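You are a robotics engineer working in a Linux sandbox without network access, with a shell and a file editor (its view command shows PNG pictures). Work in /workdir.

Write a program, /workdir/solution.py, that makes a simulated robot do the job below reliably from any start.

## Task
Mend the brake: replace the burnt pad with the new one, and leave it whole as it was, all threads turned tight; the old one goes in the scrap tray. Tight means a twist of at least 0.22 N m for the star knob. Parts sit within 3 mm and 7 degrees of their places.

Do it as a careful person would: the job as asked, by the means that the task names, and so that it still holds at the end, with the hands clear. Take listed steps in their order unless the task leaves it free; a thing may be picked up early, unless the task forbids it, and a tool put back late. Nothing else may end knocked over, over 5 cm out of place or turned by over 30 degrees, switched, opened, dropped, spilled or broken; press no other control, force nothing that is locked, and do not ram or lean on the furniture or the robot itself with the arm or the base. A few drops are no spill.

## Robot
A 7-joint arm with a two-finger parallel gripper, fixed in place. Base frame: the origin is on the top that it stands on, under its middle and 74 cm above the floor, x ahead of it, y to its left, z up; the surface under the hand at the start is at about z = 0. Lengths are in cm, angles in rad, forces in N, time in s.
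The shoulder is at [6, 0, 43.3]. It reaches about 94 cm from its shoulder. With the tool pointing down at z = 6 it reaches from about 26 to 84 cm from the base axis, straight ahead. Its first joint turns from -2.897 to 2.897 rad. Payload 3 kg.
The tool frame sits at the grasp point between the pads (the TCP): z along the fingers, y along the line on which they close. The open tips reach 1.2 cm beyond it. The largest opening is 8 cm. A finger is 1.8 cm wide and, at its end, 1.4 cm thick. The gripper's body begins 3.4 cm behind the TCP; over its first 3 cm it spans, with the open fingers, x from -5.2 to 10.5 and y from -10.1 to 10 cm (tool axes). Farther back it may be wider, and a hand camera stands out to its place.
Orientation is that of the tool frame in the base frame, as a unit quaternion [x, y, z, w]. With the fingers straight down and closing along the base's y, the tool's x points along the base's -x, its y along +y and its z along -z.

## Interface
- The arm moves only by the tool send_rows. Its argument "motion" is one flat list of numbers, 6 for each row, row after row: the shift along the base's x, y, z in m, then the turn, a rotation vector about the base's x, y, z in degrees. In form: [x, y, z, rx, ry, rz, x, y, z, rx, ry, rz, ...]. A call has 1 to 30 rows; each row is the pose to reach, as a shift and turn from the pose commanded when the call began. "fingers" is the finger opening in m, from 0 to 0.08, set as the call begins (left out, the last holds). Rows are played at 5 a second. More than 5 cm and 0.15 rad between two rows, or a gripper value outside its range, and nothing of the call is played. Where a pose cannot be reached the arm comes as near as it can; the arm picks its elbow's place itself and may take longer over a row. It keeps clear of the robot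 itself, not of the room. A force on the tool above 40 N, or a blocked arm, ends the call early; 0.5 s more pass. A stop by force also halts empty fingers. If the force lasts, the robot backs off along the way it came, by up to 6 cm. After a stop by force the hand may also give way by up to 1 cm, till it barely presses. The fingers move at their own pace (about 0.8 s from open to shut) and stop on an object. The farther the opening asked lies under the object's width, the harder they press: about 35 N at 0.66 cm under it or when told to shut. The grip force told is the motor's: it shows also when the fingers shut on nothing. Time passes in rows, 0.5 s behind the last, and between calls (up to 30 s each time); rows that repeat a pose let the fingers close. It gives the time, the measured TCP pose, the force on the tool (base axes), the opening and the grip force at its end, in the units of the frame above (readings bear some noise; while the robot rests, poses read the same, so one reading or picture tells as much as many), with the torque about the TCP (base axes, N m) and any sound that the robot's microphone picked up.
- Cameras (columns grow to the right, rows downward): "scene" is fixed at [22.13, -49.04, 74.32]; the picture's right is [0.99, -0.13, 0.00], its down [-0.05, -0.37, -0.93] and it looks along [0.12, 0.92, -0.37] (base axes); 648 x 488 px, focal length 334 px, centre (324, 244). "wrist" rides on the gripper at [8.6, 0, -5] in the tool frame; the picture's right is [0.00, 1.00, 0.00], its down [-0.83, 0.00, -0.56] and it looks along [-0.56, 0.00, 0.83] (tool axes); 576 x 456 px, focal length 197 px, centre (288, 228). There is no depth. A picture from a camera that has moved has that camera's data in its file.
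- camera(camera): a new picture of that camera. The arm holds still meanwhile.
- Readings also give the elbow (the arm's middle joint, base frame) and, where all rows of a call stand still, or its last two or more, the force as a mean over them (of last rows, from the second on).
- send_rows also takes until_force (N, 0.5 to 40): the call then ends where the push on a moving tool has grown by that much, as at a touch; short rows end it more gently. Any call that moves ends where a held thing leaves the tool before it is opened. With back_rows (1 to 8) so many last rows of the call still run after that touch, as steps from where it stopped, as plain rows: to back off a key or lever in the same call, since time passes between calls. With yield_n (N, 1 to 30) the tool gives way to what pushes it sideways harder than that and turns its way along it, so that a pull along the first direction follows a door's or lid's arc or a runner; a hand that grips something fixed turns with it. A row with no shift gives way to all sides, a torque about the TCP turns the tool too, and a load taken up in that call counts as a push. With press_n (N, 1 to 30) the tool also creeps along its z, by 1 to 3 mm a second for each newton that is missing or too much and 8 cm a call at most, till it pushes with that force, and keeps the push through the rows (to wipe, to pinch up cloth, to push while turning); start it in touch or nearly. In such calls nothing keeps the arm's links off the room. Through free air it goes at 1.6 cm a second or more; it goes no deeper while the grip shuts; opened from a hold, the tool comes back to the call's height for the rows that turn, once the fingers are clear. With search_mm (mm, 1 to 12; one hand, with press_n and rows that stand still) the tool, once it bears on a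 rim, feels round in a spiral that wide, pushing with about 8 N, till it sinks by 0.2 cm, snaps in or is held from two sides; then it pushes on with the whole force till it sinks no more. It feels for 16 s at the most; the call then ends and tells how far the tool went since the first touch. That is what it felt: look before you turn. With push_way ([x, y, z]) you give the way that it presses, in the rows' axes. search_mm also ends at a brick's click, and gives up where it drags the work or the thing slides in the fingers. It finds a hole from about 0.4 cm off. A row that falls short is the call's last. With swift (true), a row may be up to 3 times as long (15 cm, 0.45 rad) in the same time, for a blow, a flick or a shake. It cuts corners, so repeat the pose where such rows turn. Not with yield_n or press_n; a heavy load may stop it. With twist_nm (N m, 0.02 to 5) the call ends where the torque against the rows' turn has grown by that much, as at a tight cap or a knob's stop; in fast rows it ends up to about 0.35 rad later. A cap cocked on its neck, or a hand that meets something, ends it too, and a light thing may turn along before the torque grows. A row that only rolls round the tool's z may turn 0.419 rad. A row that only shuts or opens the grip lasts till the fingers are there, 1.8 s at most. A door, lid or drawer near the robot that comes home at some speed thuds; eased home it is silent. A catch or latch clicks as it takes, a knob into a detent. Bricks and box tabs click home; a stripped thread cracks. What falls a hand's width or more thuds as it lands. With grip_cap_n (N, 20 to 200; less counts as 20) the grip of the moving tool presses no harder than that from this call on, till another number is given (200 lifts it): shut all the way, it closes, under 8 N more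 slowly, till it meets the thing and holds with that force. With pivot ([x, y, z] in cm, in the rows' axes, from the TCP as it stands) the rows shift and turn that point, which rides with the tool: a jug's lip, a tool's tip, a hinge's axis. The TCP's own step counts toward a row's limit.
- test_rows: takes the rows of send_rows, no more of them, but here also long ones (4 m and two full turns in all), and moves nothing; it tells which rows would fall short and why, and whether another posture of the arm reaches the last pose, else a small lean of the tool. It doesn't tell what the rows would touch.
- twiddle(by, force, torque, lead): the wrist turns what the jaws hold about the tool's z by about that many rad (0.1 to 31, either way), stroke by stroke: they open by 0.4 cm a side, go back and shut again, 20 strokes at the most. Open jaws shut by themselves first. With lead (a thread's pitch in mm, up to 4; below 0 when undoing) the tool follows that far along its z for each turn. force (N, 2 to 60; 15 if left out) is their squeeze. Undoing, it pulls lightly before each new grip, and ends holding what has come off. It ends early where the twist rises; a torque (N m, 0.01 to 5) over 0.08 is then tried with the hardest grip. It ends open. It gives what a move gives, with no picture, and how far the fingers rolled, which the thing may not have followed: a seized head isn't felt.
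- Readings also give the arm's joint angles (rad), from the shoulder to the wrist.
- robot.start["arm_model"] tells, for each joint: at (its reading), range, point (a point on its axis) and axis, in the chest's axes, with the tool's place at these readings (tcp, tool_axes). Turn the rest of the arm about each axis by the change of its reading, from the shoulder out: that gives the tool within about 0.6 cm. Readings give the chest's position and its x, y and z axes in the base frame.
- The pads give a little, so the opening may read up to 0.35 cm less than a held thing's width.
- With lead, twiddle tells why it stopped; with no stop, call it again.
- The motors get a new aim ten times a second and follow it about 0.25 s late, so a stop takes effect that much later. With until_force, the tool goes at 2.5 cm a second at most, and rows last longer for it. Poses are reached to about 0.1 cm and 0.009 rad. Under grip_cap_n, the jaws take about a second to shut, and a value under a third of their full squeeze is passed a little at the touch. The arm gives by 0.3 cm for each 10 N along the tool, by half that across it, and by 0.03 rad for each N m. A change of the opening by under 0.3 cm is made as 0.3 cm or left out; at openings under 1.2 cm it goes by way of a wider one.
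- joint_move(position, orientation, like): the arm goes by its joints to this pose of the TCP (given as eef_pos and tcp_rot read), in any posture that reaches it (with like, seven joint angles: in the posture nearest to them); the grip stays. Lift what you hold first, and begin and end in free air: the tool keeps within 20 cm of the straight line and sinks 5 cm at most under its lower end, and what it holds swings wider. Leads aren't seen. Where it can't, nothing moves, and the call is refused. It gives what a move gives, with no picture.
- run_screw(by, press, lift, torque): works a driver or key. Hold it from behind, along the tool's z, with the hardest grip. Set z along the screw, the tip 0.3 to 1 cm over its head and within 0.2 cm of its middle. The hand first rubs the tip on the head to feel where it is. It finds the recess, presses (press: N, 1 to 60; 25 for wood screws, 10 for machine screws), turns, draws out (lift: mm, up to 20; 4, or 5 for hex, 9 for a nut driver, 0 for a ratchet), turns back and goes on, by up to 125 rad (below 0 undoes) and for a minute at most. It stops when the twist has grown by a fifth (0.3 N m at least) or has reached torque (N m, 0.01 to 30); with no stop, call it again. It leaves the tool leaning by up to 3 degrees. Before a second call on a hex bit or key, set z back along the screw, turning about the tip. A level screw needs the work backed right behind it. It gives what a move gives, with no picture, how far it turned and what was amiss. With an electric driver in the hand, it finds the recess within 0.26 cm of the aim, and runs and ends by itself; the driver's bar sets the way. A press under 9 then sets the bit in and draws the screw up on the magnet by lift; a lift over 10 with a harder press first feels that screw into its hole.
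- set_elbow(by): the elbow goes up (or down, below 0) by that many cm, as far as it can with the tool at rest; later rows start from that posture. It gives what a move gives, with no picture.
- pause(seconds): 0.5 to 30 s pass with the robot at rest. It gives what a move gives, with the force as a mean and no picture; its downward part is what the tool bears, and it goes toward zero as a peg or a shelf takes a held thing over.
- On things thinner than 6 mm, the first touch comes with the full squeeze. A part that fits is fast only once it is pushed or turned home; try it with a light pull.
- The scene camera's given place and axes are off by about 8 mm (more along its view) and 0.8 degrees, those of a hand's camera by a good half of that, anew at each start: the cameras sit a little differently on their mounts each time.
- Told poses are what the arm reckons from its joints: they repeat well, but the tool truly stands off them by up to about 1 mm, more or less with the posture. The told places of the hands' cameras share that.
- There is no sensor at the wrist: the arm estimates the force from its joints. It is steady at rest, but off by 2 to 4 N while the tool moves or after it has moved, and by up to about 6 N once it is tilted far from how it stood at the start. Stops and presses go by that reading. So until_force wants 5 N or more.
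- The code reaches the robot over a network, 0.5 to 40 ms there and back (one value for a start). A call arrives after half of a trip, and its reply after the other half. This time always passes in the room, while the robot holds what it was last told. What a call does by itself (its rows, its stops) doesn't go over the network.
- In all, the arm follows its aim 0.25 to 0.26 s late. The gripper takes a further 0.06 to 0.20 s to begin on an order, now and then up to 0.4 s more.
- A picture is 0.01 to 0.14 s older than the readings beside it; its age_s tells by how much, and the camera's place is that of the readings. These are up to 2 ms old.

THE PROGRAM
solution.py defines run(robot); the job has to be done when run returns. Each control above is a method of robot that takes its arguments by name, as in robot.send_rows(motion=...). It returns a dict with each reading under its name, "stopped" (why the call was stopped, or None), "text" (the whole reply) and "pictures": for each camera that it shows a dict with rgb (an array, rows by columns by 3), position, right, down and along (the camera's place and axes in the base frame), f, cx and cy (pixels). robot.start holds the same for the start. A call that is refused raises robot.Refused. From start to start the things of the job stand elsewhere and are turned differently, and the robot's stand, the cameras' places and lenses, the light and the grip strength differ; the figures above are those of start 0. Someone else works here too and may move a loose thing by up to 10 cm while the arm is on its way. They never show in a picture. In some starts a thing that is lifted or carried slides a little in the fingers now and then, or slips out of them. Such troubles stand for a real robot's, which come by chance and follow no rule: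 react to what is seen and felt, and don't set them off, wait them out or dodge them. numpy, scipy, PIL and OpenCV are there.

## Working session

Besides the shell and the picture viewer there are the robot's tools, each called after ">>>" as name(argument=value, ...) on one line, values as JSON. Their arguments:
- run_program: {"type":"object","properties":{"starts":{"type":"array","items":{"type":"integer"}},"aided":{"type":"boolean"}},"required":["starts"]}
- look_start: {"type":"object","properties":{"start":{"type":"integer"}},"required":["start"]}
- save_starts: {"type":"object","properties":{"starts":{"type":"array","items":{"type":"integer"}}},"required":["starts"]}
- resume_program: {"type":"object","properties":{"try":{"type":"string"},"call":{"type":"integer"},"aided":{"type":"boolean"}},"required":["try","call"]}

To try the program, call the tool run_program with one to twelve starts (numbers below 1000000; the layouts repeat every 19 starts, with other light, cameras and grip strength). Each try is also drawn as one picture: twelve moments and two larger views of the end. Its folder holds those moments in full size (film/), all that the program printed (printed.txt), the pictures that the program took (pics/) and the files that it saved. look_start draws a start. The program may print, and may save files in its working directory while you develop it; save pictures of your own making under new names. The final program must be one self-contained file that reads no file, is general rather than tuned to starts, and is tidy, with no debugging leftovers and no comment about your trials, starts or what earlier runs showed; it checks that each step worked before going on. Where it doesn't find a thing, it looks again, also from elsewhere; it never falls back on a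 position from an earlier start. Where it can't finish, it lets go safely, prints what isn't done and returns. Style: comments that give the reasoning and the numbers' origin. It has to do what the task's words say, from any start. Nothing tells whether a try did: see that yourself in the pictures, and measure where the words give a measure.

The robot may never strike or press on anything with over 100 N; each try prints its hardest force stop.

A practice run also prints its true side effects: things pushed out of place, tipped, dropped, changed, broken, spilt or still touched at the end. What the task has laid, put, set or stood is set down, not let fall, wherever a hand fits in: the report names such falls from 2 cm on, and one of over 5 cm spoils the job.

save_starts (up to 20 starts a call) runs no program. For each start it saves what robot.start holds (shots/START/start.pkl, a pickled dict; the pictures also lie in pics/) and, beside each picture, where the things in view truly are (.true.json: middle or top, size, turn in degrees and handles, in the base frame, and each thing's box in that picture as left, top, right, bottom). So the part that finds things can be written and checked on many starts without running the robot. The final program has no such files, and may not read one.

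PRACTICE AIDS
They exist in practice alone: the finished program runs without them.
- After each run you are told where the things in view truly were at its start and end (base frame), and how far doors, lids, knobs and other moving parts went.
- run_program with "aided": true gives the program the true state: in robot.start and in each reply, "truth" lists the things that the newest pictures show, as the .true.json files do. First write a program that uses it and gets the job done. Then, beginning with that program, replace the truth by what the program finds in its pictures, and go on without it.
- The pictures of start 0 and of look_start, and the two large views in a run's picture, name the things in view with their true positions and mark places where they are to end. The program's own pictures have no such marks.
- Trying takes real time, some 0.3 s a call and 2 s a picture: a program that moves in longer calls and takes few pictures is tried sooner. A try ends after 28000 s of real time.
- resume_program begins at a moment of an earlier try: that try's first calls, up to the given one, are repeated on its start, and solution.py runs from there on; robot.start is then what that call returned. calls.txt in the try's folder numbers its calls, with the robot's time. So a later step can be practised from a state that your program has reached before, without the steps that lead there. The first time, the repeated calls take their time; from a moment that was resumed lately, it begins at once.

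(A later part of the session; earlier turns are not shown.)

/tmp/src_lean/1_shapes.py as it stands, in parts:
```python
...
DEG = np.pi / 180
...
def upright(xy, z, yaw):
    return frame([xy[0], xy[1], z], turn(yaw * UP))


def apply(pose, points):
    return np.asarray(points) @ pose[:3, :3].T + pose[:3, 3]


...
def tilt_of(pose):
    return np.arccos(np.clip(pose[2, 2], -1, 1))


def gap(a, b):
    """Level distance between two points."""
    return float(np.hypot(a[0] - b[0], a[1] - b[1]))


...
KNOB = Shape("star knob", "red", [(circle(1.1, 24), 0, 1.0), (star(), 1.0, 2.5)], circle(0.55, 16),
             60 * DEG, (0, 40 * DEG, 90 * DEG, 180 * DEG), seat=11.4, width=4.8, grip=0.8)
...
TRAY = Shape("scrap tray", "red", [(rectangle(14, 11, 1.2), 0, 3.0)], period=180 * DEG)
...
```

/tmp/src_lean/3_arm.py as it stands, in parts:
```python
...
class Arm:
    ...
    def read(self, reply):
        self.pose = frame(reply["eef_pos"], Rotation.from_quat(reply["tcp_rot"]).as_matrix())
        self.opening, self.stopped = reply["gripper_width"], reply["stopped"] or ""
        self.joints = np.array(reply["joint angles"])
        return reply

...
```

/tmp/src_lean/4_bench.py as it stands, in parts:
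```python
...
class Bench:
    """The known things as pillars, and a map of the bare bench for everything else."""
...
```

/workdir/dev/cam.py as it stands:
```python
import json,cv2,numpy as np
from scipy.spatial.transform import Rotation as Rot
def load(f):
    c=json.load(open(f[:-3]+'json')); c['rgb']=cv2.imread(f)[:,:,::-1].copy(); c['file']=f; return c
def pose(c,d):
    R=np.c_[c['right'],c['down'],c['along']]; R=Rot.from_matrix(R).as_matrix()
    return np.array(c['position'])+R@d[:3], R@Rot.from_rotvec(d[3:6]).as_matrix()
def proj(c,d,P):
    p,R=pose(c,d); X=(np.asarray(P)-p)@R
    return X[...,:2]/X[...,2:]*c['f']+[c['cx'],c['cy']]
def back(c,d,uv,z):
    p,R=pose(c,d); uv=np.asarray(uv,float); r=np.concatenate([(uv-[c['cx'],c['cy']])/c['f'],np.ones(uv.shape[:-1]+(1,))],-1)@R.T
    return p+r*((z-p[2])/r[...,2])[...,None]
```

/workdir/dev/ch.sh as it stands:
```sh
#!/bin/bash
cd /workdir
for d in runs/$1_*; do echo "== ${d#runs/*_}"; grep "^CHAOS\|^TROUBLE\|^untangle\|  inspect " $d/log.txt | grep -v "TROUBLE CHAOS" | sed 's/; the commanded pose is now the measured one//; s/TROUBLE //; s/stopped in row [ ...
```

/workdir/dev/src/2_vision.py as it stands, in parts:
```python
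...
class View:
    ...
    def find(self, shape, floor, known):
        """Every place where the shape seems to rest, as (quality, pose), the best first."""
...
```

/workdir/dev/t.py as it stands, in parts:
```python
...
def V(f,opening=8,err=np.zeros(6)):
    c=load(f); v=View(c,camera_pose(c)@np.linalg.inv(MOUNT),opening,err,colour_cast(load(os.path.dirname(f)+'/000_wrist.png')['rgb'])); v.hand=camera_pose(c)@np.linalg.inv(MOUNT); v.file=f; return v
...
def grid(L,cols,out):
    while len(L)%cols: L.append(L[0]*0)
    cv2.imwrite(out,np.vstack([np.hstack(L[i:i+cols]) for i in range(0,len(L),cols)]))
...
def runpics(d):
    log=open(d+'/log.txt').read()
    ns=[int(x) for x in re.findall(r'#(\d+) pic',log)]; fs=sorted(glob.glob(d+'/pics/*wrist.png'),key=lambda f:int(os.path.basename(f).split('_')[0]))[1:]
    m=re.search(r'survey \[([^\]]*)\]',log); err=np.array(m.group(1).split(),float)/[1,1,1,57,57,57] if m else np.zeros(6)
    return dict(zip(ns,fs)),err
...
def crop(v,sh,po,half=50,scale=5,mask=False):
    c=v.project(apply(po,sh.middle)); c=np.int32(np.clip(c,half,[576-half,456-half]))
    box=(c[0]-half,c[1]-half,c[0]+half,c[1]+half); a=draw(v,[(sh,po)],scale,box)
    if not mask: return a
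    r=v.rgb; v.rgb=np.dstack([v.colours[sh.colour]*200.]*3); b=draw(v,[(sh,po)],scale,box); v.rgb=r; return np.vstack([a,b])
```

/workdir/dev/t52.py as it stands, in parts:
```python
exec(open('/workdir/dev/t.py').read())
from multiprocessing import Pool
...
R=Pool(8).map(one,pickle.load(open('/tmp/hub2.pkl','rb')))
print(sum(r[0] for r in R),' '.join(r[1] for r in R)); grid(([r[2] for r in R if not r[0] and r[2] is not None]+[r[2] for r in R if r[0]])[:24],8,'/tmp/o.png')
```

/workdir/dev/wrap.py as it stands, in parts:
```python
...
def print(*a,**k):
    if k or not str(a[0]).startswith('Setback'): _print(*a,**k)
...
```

>>> run_program(starts=[2146,2147,2148,2149,2150,2151,2152,2153,2154,2155,2156,2157], aided=true)

```text
start 2146: the program ran to its end; ended at 992 s after 424 calls; force stops 0; side effects: brk pad old was dropped, not set down; picture: runs/071_start2146/film.png
truly, at the start (base frame, cm): new pad middle [27.2, 73.1, 0.5], turned -112.0 degrees; brake hub middle [15.5, 55.0, 5.6], turned -90.0 degrees; brass thrust ring middle [15.5, 55.0, 7.7], turned -90.0 degrees; yellow spring middle [15.5, 55.0, 9.8], turned -90.0 degrees; star knob middle [15.5, 55.0, 12.6], turned -90.0 degrees; burnt pad middle [15.5, 55.0, 3.4], turned -90.0 degrees; scrap tray top [20.0, 28.0, 0.3], turned 90.0 degrees
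truly, at the end (base frame, cm): brake hub middle [15.5, 55.0, 5.6], turned -91.0 degrees; yellow spring middle [15.6, 55.0, 9.8], turned -118.0 degrees; star knob middle [15.5, 55.0, 12.6], turned -141.0 degrees; burnt pad middle [19.6, 28.2, 0.9], turned 41.0 degrees; scrap tray top [20.0, 28.0, 0.3], turned 90.0 degrees; scrap tray middle [20.0, 28.0, 1.5], turned -90.0 degrees; leaflet middle [48.9, 78.9, 13.3], turned -84.0 degrees
The brake is mended.

start 2147: the program ran to its end; ended at 1059 s after 457 calls; force stops 0; side effects: none; picture: runs/071_start2147/film.png
truly, at the start (base frame, cm): new pad middle [28.4, 62.7, 0.5], turned 165.0 degrees; brake hub middle [15.5, 55.0, 5.6], turned -90.0 degrees; brass thrust ring middle [15.5, 55.0, 7.7], turned -90.0 degrees; yellow spring middle [15.5, 55.0, 9.8], turned -90.0 degrees; star knob middle [15.5, 55.0, 12.6], turned -90.0 degrees; burnt pad middle [15.5, 55.0, 3.4], turned -90.0 degrees; scrap tray top [20.0, 28.0, 0.3], turned 90.0 degrees; scrap tray middle [20.0, 28.0, 1.5], turned -90.0 degrees
truly, at the end (base frame, cm): brake hub middle [15.5, 55.0, 5.6], turned -90.0 degrees; yellow spring middle [15.4, 55.0, 9.8], turned -87.0 degrees; star knob middle [15.5, 55.0, 12.6], turned -149.0 degrees; burnt pad middle [20.5, 28.0, 0.9], turned 122.0 degrees; scrap tray top [20.0, 28.0, 0.3], turned 90.0 degrees; scrap tray middle [20.0, 28.0, 1.5], turned -90.0 degrees
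The brake is mended.

start 2148: the program ran to its end; ended at 915 s after 380 calls; force stops 0; side effects: none; picture: runs/071_start2148/film.png
truly, at the start (base frame, cm): new pad middle [33.8, 62.3, 0.5], turned 151.0 degrees; brake hub middle [20.5, 45.0, 5.6], turned -90.0 degrees; yellow spring middle [20.5, 45.0, 9.8], turned -90.0 degrees; star knob middle [20.5, 45.0, 12.6], turned -90.0 degrees; burnt pad middle [20.5, 45.0, 3.4], turned -90.0 degrees; scrap tray top [25.0, 18.0, 0.3], turned 90.0 degrees; scrap tray middle [25.0, 18.0, 1.5], turned -90.0 degrees; trial roll middle [64.0, -10.0, 4.9], turned -60.0 degrees
truly, at the end (base frame, cm): brake hub middle [20.5, 45.0, 5.6], turned -93.0 degrees; star knob middle [20.5, 45.0, 12.6], turned 81.0 degrees; burnt pad middle [25.8, 18.0, 0.9], turned 162.0 degrees; scrap tray top [25.0, 18.0, 0.3], turned 90.0 degrees; scrap tray middle [25.0, 18.0, 1.5], turned -90.0 degrees; leaflet middle [52.3, 72.5, 13.3], turned -94.0 degrees
The brake is mended.

start 2149: the program ran to its end; ended at 1070 s after 486 calls; force stops 0; side effects: none; picture: runs/071_start2149/film.png
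truly, at the start (base frame, cm): new pad middle [18.9, 65.8, 0.5], turned -72.0 degrees; brake hub middle [20.5, 50.0, 5.6], turned -90.0 degrees; brass thrust ring middle [20.5, 50.0, 7.7], turned -90.0 degrees; yellow spring middle [20.5, 50.0, 9.8], turned -90.0 degrees; star knob middle [20.5, 50.0, 12.6], turned -90.0 degrees; burnt pad middle [20.5, 50.0, 3.4], turned -90.0 degrees; scrap tray top [25.0, 23.0, 0.3], turned 90.0 degrees
truly, at the end (base frame, cm): new pad middle [20.5, 50.0, 3.4], turned -88.0 degrees; brake hub middle [20.5, 50.0, 5.6], turned -90.0 degrees; brass thrust ring middle [20.5, 50.0, 7.7], turned -89.0 degrees; yellow spring middle [20.4, 50.1, 9.8], turned -90.0 degrees; star knob middle [20.5, 50.0, 12.6], turned 91.0 degrees; burnt pad middle [24.9, 23.1, 0.9], turned 129.0 degrees; scrap tray top [25.0, 23.0, 0.3], turned 90.0 degrees; scrap tray middle [25.0, 23.0, 1.5], turned -90.0 degrees; leaflet middle [54.3, 75.9, 13.3], turned -98.0 degrees
The brake is mended.

start 2150: the program ran to its end; ended at 982 s after 400 calls; force stops 0; side effects: none; picture: runs/071_start2150/film.png
truly, at the start (base frame, cm): new pad middle [27.9, 44.3, 0.5], turned 109.0 degrees; brake hub middle [10.5, 50.0, 5.6], turned -90.0 degrees; brass thrust ring middle [10.5, 50.0, 7.7], turned -90.0 degrees; yellow spring middle [10.5, 50.0, 9.8], turned -90.0 degrees; star knob middle [10.5, 50.0, 12.6], turned -90.0 degrees; burnt pad middle [10.5, 50.0, 3.4], turned -90.0 degrees; scrap tray top [15.0, 23.0, 0.3], turned 90.0 degrees
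truly, at the end (base frame, cm): brake hub middle [10.5, 50.1, 5.6], turned -90.0 degrees; yellow spring middle [10.6, 50.0, 9.8], turned -10.0 degrees; star knob middle [10.5, 50.0, 12.6], turned -145.0 degrees; burnt pad middle [14.9, 26.1, 0.9], turned -134.0 degrees; scrap tray top [15.0, 23.0, 0.3], turned 90.0 degrees; leaflet middle [29.8, 85.1, 13.3], turned -91.0 degrees; scrap tray middle [15.0, 23.0, 1.5], turned -90.0 degrees
The brake is mended.

start 2151: the program ran to its end; ended at 946 s after 357 calls; force stops 0; side effects: none; picture: runs/071_start2151/film.png
truly, at the start (base frame, cm): new pad middle [24.0, 73.7, 0.5], turned -172.0 degrees; brake hub middle [20.5, 55.0, 5.6], turned -90.0 degrees; brass thrust ring middle [20.5, 55.0, 7.7], turned -90.0 degrees; yellow spring middle [20.5, 55.0, 9.8], turned -90.0 degrees; star knob middle [20.5, 55.0, 12.6], turned -90.0 degrees; burnt pad middle [20.5, 55.0, 3.4], turned -90.0 degrees; scrap tray top [25.0, 28.0, 0.3], turned 90.0 degrees
truly, at the end (base frame, cm): brake hub middle [20.5, 55.0, 5.6], turned -90.0 degrees; yellow spring middle [20.5, 55.0, 9.8], turned -148.0 degrees; star knob middle [20.5, 55.0, 12.6], turned -154.0 degrees; burnt pad middle [24.7, 28.1, 0.9], turned 154.0 degrees; scrap tray top [25.0, 28.0, 0.3], turned 90.0 degrees; scrap tray middle [25.0, 28.0, 1.5], turned -90.0 degrees; leaflet middle [50.5, 83.8, 13.3], turned -79.0 degrees
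The brake is mended.

start 2152: the program ran to its end; ended at 1046 s after 467 calls; force stops 0; side effects: none; picture: runs/071_start2152/film.png
truly, at the start (base frame, cm): new pad middle [22.9, 65.1, 0.5], turned 147.0 degrees; brake hub middle [20.5, 50.0, 5.6], turned -90.0 degrees; brass thrust ring middle [20.5, 50.0, 7.7], turned -90.0 degrees; star knob middle [20.5, 50.0, 12.6], turned -90.0 degrees; burnt pad middle [20.5, 50.0, 3.4], turned -90.0 degrees; scrap tray top [25.0, 23.0, 0.3], turned 90.0 degrees; scrap tray middle [25.0, 23.0, 1.5], turned -90.0 degrees
truly, at the end (base frame, cm): star knob middle [20.5, 50.0, 12.6], turned 85.0 degrees; burnt pad middle [24.9, 22.9, 0.9], turned 119.0 degrees; scrap tray top [25.0, 23.0, 0.3], turned 90.0 degrees; leaflet middle [54.1, 68.6, 13.3], turned -75.0 degrees; scrap tray middle [25.0, 23.0, 1.5], turned -90.0 degrees
The brake is mended.

start 2153: the program ran to its end; ended at 1268 s after 605 calls; force stops 0; side effects: none; picture: runs/071_start2153/film.png
truly, at the start (base frame, cm): new pad middle [27.1, -46.0, 0.5], turned -83.0 degrees; brake hub middle [31.5, -39.2, 5.6], turned 135.0 degrees; brass thrust ring middle [31.5, -39.2, 7.7], turned 135.0 degrees; yellow spring middle [31.5, -39.2, 9.8], turned 135.0 degrees; star knob middle [31.5, -39.2, 12.6], turned 135.0 degrees; burnt pad middle [31.5, -39.2, 3.4], turned 135.0 degrees; scrap tray top [9.2, -23.3, 0.3], turned -45.0 degrees
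truly, at the end (base frame, cm): new pad middle [31.5, -39.2, 3.4], turned -47.0 degrees; brake hub middle [31.5, -39.3, 5.6], turned 135.0 degrees; brass thrust ring middle [31.5, -39.3, 7.7], turned 137.0 degrees; yellow spring middle [31.5, -39.3, 9.8], turned -68.0 degrees; star knob middle [31.5, -39.2, 12.6], turned -108.0 degrees; burnt pad middle [8.6, -23.9, 0.9], turned -15.0 degrees; scrap tray top [9.2, -23.3, 0.3], turned -45.0 degrees; scrap tray middle [9.2, -23.3, 1.5], turned 135.0 degrees; leaflet middle [17.4, -75.0, 13.3], turned 137.0 degrees
The brake is mended.

start 2154: the program ran to its end; ended at 1708 s after 1084 calls; force stops 0; side effects: none; picture: runs/071_start2154/film.png
truly, at the start (base frame, cm): new pad middle [49.6, 45.4, 0.5], turned 165.0 degrees; brake hub middle [46.3, 24.4, 5.6], turned -135.0 degrees; brass thrust ring middle [46.3, 24.4, 7.7], turned -135.0 degrees; yellow spring middle [46.3, 24.4, 9.8], turned -135.0 degrees; star knob middle [46.3, 24.4, 12.6], turned -135.0 degrees; burnt pad middle [46.3, 24.4, 3.4], turned -135.0 degrees; scrap tray top [30.4, 2.1, 0.3], turned 45.0 degrees
truly, at the end (base frame, cm): new pad middle [49.6, 45.4, 0.5], turned 165.0 degrees; brake hub middle [46.3, 24.4, 5.6], turned -135.0 degrees; brass thrust ring middle [46.3, 24.4, 7.8], turned -135.0 degrees; yellow spring middle [46.3, 24.4, 9.8], turned -135.0 degrees; star knob middle [39.9, 6.2, 1.3], turned 50.0 degrees; burnt pad middle [46.3, 24.4, 3.5], turned -135.0 degrees; scrap tray top [30.4, 2.1, 0.3], turned 45.0 degrees
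Not done: the burnt pad is still on the brake

start 2155: the program ran to its end; ended at 981 s after 371 calls; force stops 0; side effects: none; picture: runs/071_start2155/film.png
truly, at the start (base frame, cm): new pad middle [15.6, 68.4, 0.5], turned -23.0 degrees; brake hub middle [20.5, 55.0, 5.6], turned -90.0 degrees; brass thrust ring middle [20.5, 55.0, 7.7], turned -90.0 degrees; yellow spring middle [20.5, 55.0, 9.8], turned -90.0 degrees; star knob middle [20.5, 55.0, 12.6], turned -90.0 degrees; burnt pad middle [20.5, 55.0, 3.4], turned -90.0 degrees; scrap tray top [25.0, 28.0, 0.3], turned 90.0 degrees; scrap tray middle [25.0, 28.0, 1.5], turned -90.0 degrees
truly, at the end (base frame, cm): brake hub middle [20.5, 55.0, 5.6], turned -165.0 degrees; yellow spring middle [20.5, 55.0, 9.8], turned -106.0 degrees; star knob middle [20.5, 55.0, 12.6], turned -168.0 degrees; burnt pad middle [25.1, 28.1, 0.9], turned 4.0 degrees; scrap tray top [25.0, 28.0, 0.3], turned 90.0 degrees; leaflet middle [44.6, 78.2, 13.3], turned -91.0 degrees; scrap tray middle [25.0, 28.0, 1.5], turned -90.0 degrees
The brake is mended.

start 2156: the program ran to its end; ended at 1134 s after 526 calls; force stops 0; side effects: none; picture: runs/071_start2156/film.png
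truly, at the start (base frame, cm): new pad middle [4.0, 70.1, 0.5], turned -57.0 degrees; brake hub middle [20.5, 55.0, 5.6], turned -90.0 degrees; brass thrust ring middle [20.5, 55.0, 7.7], turned -90.0 degrees; yellow spring middle [20.5, 55.0, 9.8], turned -90.0 degrees; star knob middle [20.5, 55.0, 12.6], turned -90.0 degrees; burnt pad middle [20.5, 55.0, 3.4], turned -90.0 degrees; scrap tray top [25.0, 28.0, 0.3], turned 90.0 degrees
truly, at the end (base frame, cm): brake hub middle [20.5, 55.1, 5.6], turned -105.0 degrees; star knob middle [20.5, 55.0, 12.6], turned -145.0 degrees; burnt pad middle [24.8, 28.0, 0.9], turned 94.0 degrees; scrap tray top [25.0, 28.0, 0.3], turned 90.0 degrees; leaflet middle [54.8, 69.7, 13.3], turned -88.0 degrees; scrap tray middle [25.0, 28.0, 1.5], turned -90.0 degrees
The brake is mended.

start 2157: the program ran to its end; ended at 1029 s after 418 calls; force stops 0; side effects: none; picture: runs/071_start2157/film.png
truly, at the start (base frame, cm): new pad middle [18.5, 71.7, 0.5], turned 33.0 degrees; brake hub middle [20.5, 50.0, 5.6], turned -90.0 degrees; brass thrust ring middle [20.5, 50.0, 7.7], turned -90.0 degrees; yellow spring middle [20.5, 50.0, 9.8], turned -90.0 degrees; star knob middle [20.5, 50.0, 12.6], turned -90.0 degrees; burnt pad middle [20.5, 50.0, 3.4], turned -90.0 degrees; scrap tray top [25.0, 23.0, 0.3], turned 90.0 degrees
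truly, at the end (base frame, cm): new pad middle [20.5, 50.0, 3.4], turned 0.0 degrees; brake hub middle [20.5, 50.1, 5.6], turned -91.0 degrees; brass thrust ring middle [20.4, 50.0, 7.7], turned -76.0 degrees; yellow spring middle [20.5, 50.0, 9.8], turned 21.0 degrees; star knob middle [20.5, 50.0, 12.6], turned -94.0 degrees; burnt pad middle [25.4, 23.1, 0.9], turned 26.0 degrees; scrap tray top [25.0, 23.0, 0.3], turned 90.0 degrees; leaflet middle [51.4, 65.9, 13.3], turned -81.0 degrees; scrap tray middle [25.0, 23.0, 1.5], turned -90.0 degrees
The brake is mended.
```

```bash
cd /workdir; dev/ch.sh 071 | cut -c1-700; grep -c GUARDED runs/071_*/log.txt | cut -d: -f2 | tr '\n' ' '; grep -h check_seat runs/071*/log.txt | awk '{print $2,$(NF-2)}' | sort | uniq -c
```

```text
start2146: drop spring z17; t0/0; drop burnt pad z14; t0/0; drop new pad z21; t21/22;
start2147: SLIP; t0/0; drop knob z18; t180/180; t0/0;
start2148: drop spring z17; t0/0; drop ring z17; t0/0;
start2149: drop burnt pad z10; NONE [33.8, 30.0, 0.5] y-166.0 t0; nostance; NONE [33.8, 30.0, 0.5] y-166.0 t0; nostance; NONE [33.8, 30.0, 0.5] y-166.0 t0; the burnt pad was not found 0.24; NONE [33.8, 30.0, 0.5] y-166.0 t0; t0/0;
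start2150: drop spring z18; t0/0; drop hub z18; t0/0; drop ring z12; t0/0;
start2151: drop spring z17; t0/0;
start2152: SLIP; t0/0; drop new pad z8; t0/0; SLIP; t0/0; SLIP; t0/0;
start2153: drop spring z17; t90/90; untangle; t90/90; SLIP; t90/90; drop spring z7; t90/90; the knob is not where it was 0.00; t0/0;
start2154: drop knob z19; nostance; NONE [39.9, 6.2, 1.3] y50.0 t180; nostance; NONE [39.9, 6.2, 1.3] y50.0 t180; nostance; NONE [39.9, 6.2, 1.3] y50.0 t180; the knob was not found 0.19; untangle; nostance; NONE [39.9, 6.2, 1.3] y50.0 t180; nostance; NONE [39.9, 6.2, 1.3] y50.0 t180; the knob was not found 0.33; nostance; NONE [39.9, 6.2, 1.3] y50.0 t180; nostance; NONE [39.9, 6.2, 1.3] y50.0 t180; nostance; NONE [39.9, 6.2, 1.3] y50.0 t180; the knob was not found 0.47; untangle; nostance; NONE [39.9, 6.2, 1.3] y50.0 t180; nostance; NONE [39.9, 6.2, 1.3] y50.0 t180; nostance; NONE [39.9, 6.2, 1.3] y50.0 t180; nostance; NONE [39.9, 6.2, 1.3] y50.0 t180; the knob was not found 0.20; nostance; 
start2155: SLIP; the knob is not where it was 0.11; t0/0;
start2156: drop knob z19; t0/0; SLIP; t0/0; SLIP; t0/0; nostance; untangle; drop new pad z15; t0/0; the knob is not where it was 0.00; t0/0;
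start2157: drop ring z12; t0/0; drop spring z18; t0/0;
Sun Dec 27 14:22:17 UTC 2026
0 0 0 0 0 0 0 0 4 0 1 0      11 hub 5.6]
     11 new 3.5]
     11 spring 9.8]
     11 thrust 7.8]
```

```bash
cd /workdir; ls runs | tail -3; cat > dev/t60.py <<'EOF'
exec(open('/workdir/dev/t.py').read())
d='/workdir/runs/071_start2154'; P,err=runpics(d); log=open(d+'/log.txt').read()
ns=[int(x) for x in re.findall(r'#(\d+) pic',log[log.index('CHAOS drop star'):])][:8]
t=np.array([39.9,6.2,1.3]); L=[]
b=Bench(); b.plate=upright((46.3,24.4),0,45*DEG); b.tray=upright((30.4,2.1),0,45*DEG)
for n in ns:
    v=V(P[n],8,err); out=[]
    for known in ([],[(TRAY,b.tray)]):
        F=[(q,p) for q,p in v.find(KNOB,b.floor,known) if gap(p[:3,3],t)<5]
        out.append([('%.2f'%q,'%d'%(tilt_of(p)/DEG),'%.1f'%gap(apply(p,KNOB.middle),t)) for q,p in F[:2]])
    print(n,v.eye,out)
    L.append(crop(v,KNOB,F[0][1] if F else upright(t,0,0),64,1.25,True))
grid(L,8,'/tmp/o.png')
EOF
python3 dev/t60.py
```

```text
071_start2155
071_start2156
071_start2157
67 [46.67  4.29 38.77] [[], [('0.44', '40', '0.4'), ('0.38', '0', '0.1')]]
72 [45.12 18.09 38.71] [[], [('0.43', '179', '0.1'), ('0.41', '0', '0.2')]]
77 [48.11 -9.7  38.62] [[], [('0.38', '180', '0.1'), ('0.33', '0', '0.6')]]
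85 [69.54 -7.54 30.73] [[], []]
90 [66.75 -1.18 30.77] [[], []]
96 [39.82  3.63 38.73] [[], [('0.44', '40', '0.1'), ('0.32', '0', '0.1')]]
104 [60.52  5.39 38.7 ] [[], [('0.35', '0', '0.5'), ('0.35', '180', '0.2')]]
109 [43.91 31.91 38.72] [[], [('0.41', '0', '0.5'), ('0.41', '180', '0.1')]]
```

View /tmp/o.png

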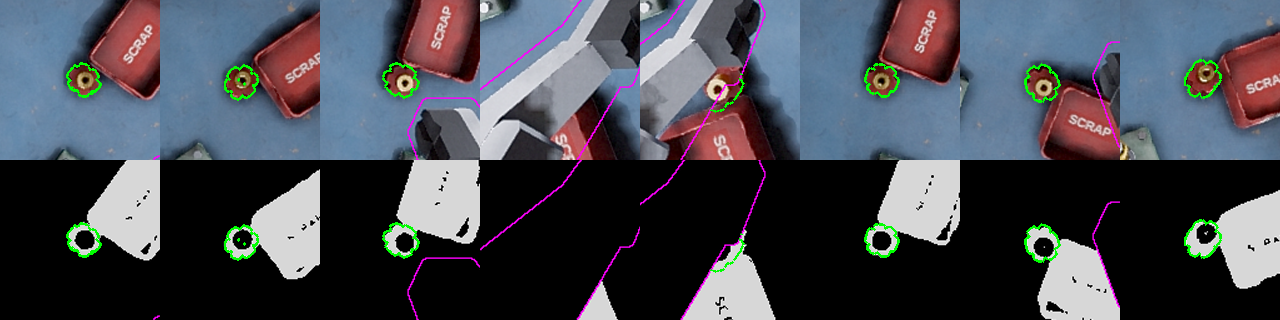

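```bash
cd /workdir && ls dev dev/src && cat dev/build.sh && grep -n "def sightings" -A45 dev/src/5_job.py
```

```text
dev:
build.sh
cam.py
ch.sh
chaos.py
chaos2.py
col.py
d7.npy
e1.py
e10.py
e11.py
e2.py
e3.py
e4.py
e5.py
e6.py
e7.py
e8.py
e9.py
ed.py
hz.py
kin.py
lg.sh
lib0.py
mont.py
ortho.py
slips.py
src
t.py
t1.py
t2.py
t20.py
t21.py
t22.py
t23.py
t24.py
t25.py
t26.py
t3.py
t30.py
t31.py
t32.py
t33.py
t34.py
t35.py
t36.py
t37.py
t38.py
t39.py
t4.py
t40.py
t41.py
t42.py
t43.py
t44.py
t45.py
t46.py
t47.py
t48.py
t49.py
t5.py
t50.py
t51.py
t52.py
t53.py
t54.py
t55.py
t56.py
t57.py
t58.py
t59.py
t6.py
t60.py
t7.py
tr.sh
wrap.py
x1.py
x2.py

dev/src:
1_shapes.py
2_vision.py
3_arm.py
4_bench.py
5_job.py
#!/bin/bash
cd /workdir; cat dev/src/*.py > solution.py
[ "$1" = clean ] || cat dev/wrap.py >> solution.py
[ "$1" = chaos ] && cat dev/chaos.py >> solution.py
python3 -c "import ast;ast.parse(open('solution.py').read())" && wc -l solution.py
256:    def sightings(self, shape, views, near):
257-        """Where the views show the part on the bench, apart from other things; the likeliest first."""
258-        others = [(other, pose) for other, pose in self.bench.loose.items() if other is not shape]
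259-        others += [(part, self.bench.seat(part)) for part in [SPINDLE] + self.bench.stack]
260-        finds = [(quality - 0.004 * gap(pose[:3, 3], near), pose)
261-                 for view in views for quality, pose in view.find(shape, self.bench.floor, others)
262-                 if quality > 0.2 and self.bench.inland_at(pose[:3, 3]) > 0
263-                 and self.bench.room_at(pose[:3, 3]) > -shape.radius - 1]
264-        return sorted(finds, key=lambda find: -find[0])
265-
266-    def inspect(self, shape, point):
267-        """Settle a part's pose from two close views: one alone cannot tell how it lies."""
268-        for height in (20, 27):
269-            try:
270-                views = [self.look_from(np.r_[point[:2], height], self.arm.stance[3], LEVEL_CAMERA)]
271-                break
272-            except Trouble:
273-                views = []
274-        views = views or list(self.overviews([point], 32))
275-        if not views:
276-            return False
277-        middle = self.arm.stance
278-        options = [[middle + np.r_[7 * heading(middle[3] + side * 90 * DEG), 0, 0]] for side in (1, -1, 0)]
279-        self.travel(options[self.choose(options, np.array([0, 0, 1.0]), self.arm.opening)][0])
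280-        views.append(self.arm.look())
281-        best, most = None, 0.55
282-        for _, guess in self.sightings(shape, views, point):
283-            if gap(guess[:3, 3], point) < 6:
284-                # A pose that rests flat is believed unless a leaning one fits clearly better.
285-                for freedom, doubt in ((RESTING, 0.0), (LEANING, 0.1)):
286-                    pose, support = fit(views, shape, guess, freedom)
287-                    if support - doubt > most and apply(pose, shape.points)[:, 2].min() > -0.2:
288-                        best, most = pose, support - doubt
289-        if best is not None:
290-            self.bench.loose[shape] = best
291-        return best is not None
292-
293-    def search(self, shape):
294-        """Find a part that fell or was moved: on the bench near its last place, then farther off."""
295-        last = self.lost[shape]
296-        self.arm.set_jaws(8)
297-        farther = [point for distance in (14, 28) for point in self.around(last, distance)
298-                   if self.bench.inland_at(point) > 10]
299-        tried = []
300-        for view in self.overviews([last] + farther, 40):
301-            for _, pose in self.sightings(shape, [view], last):
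```

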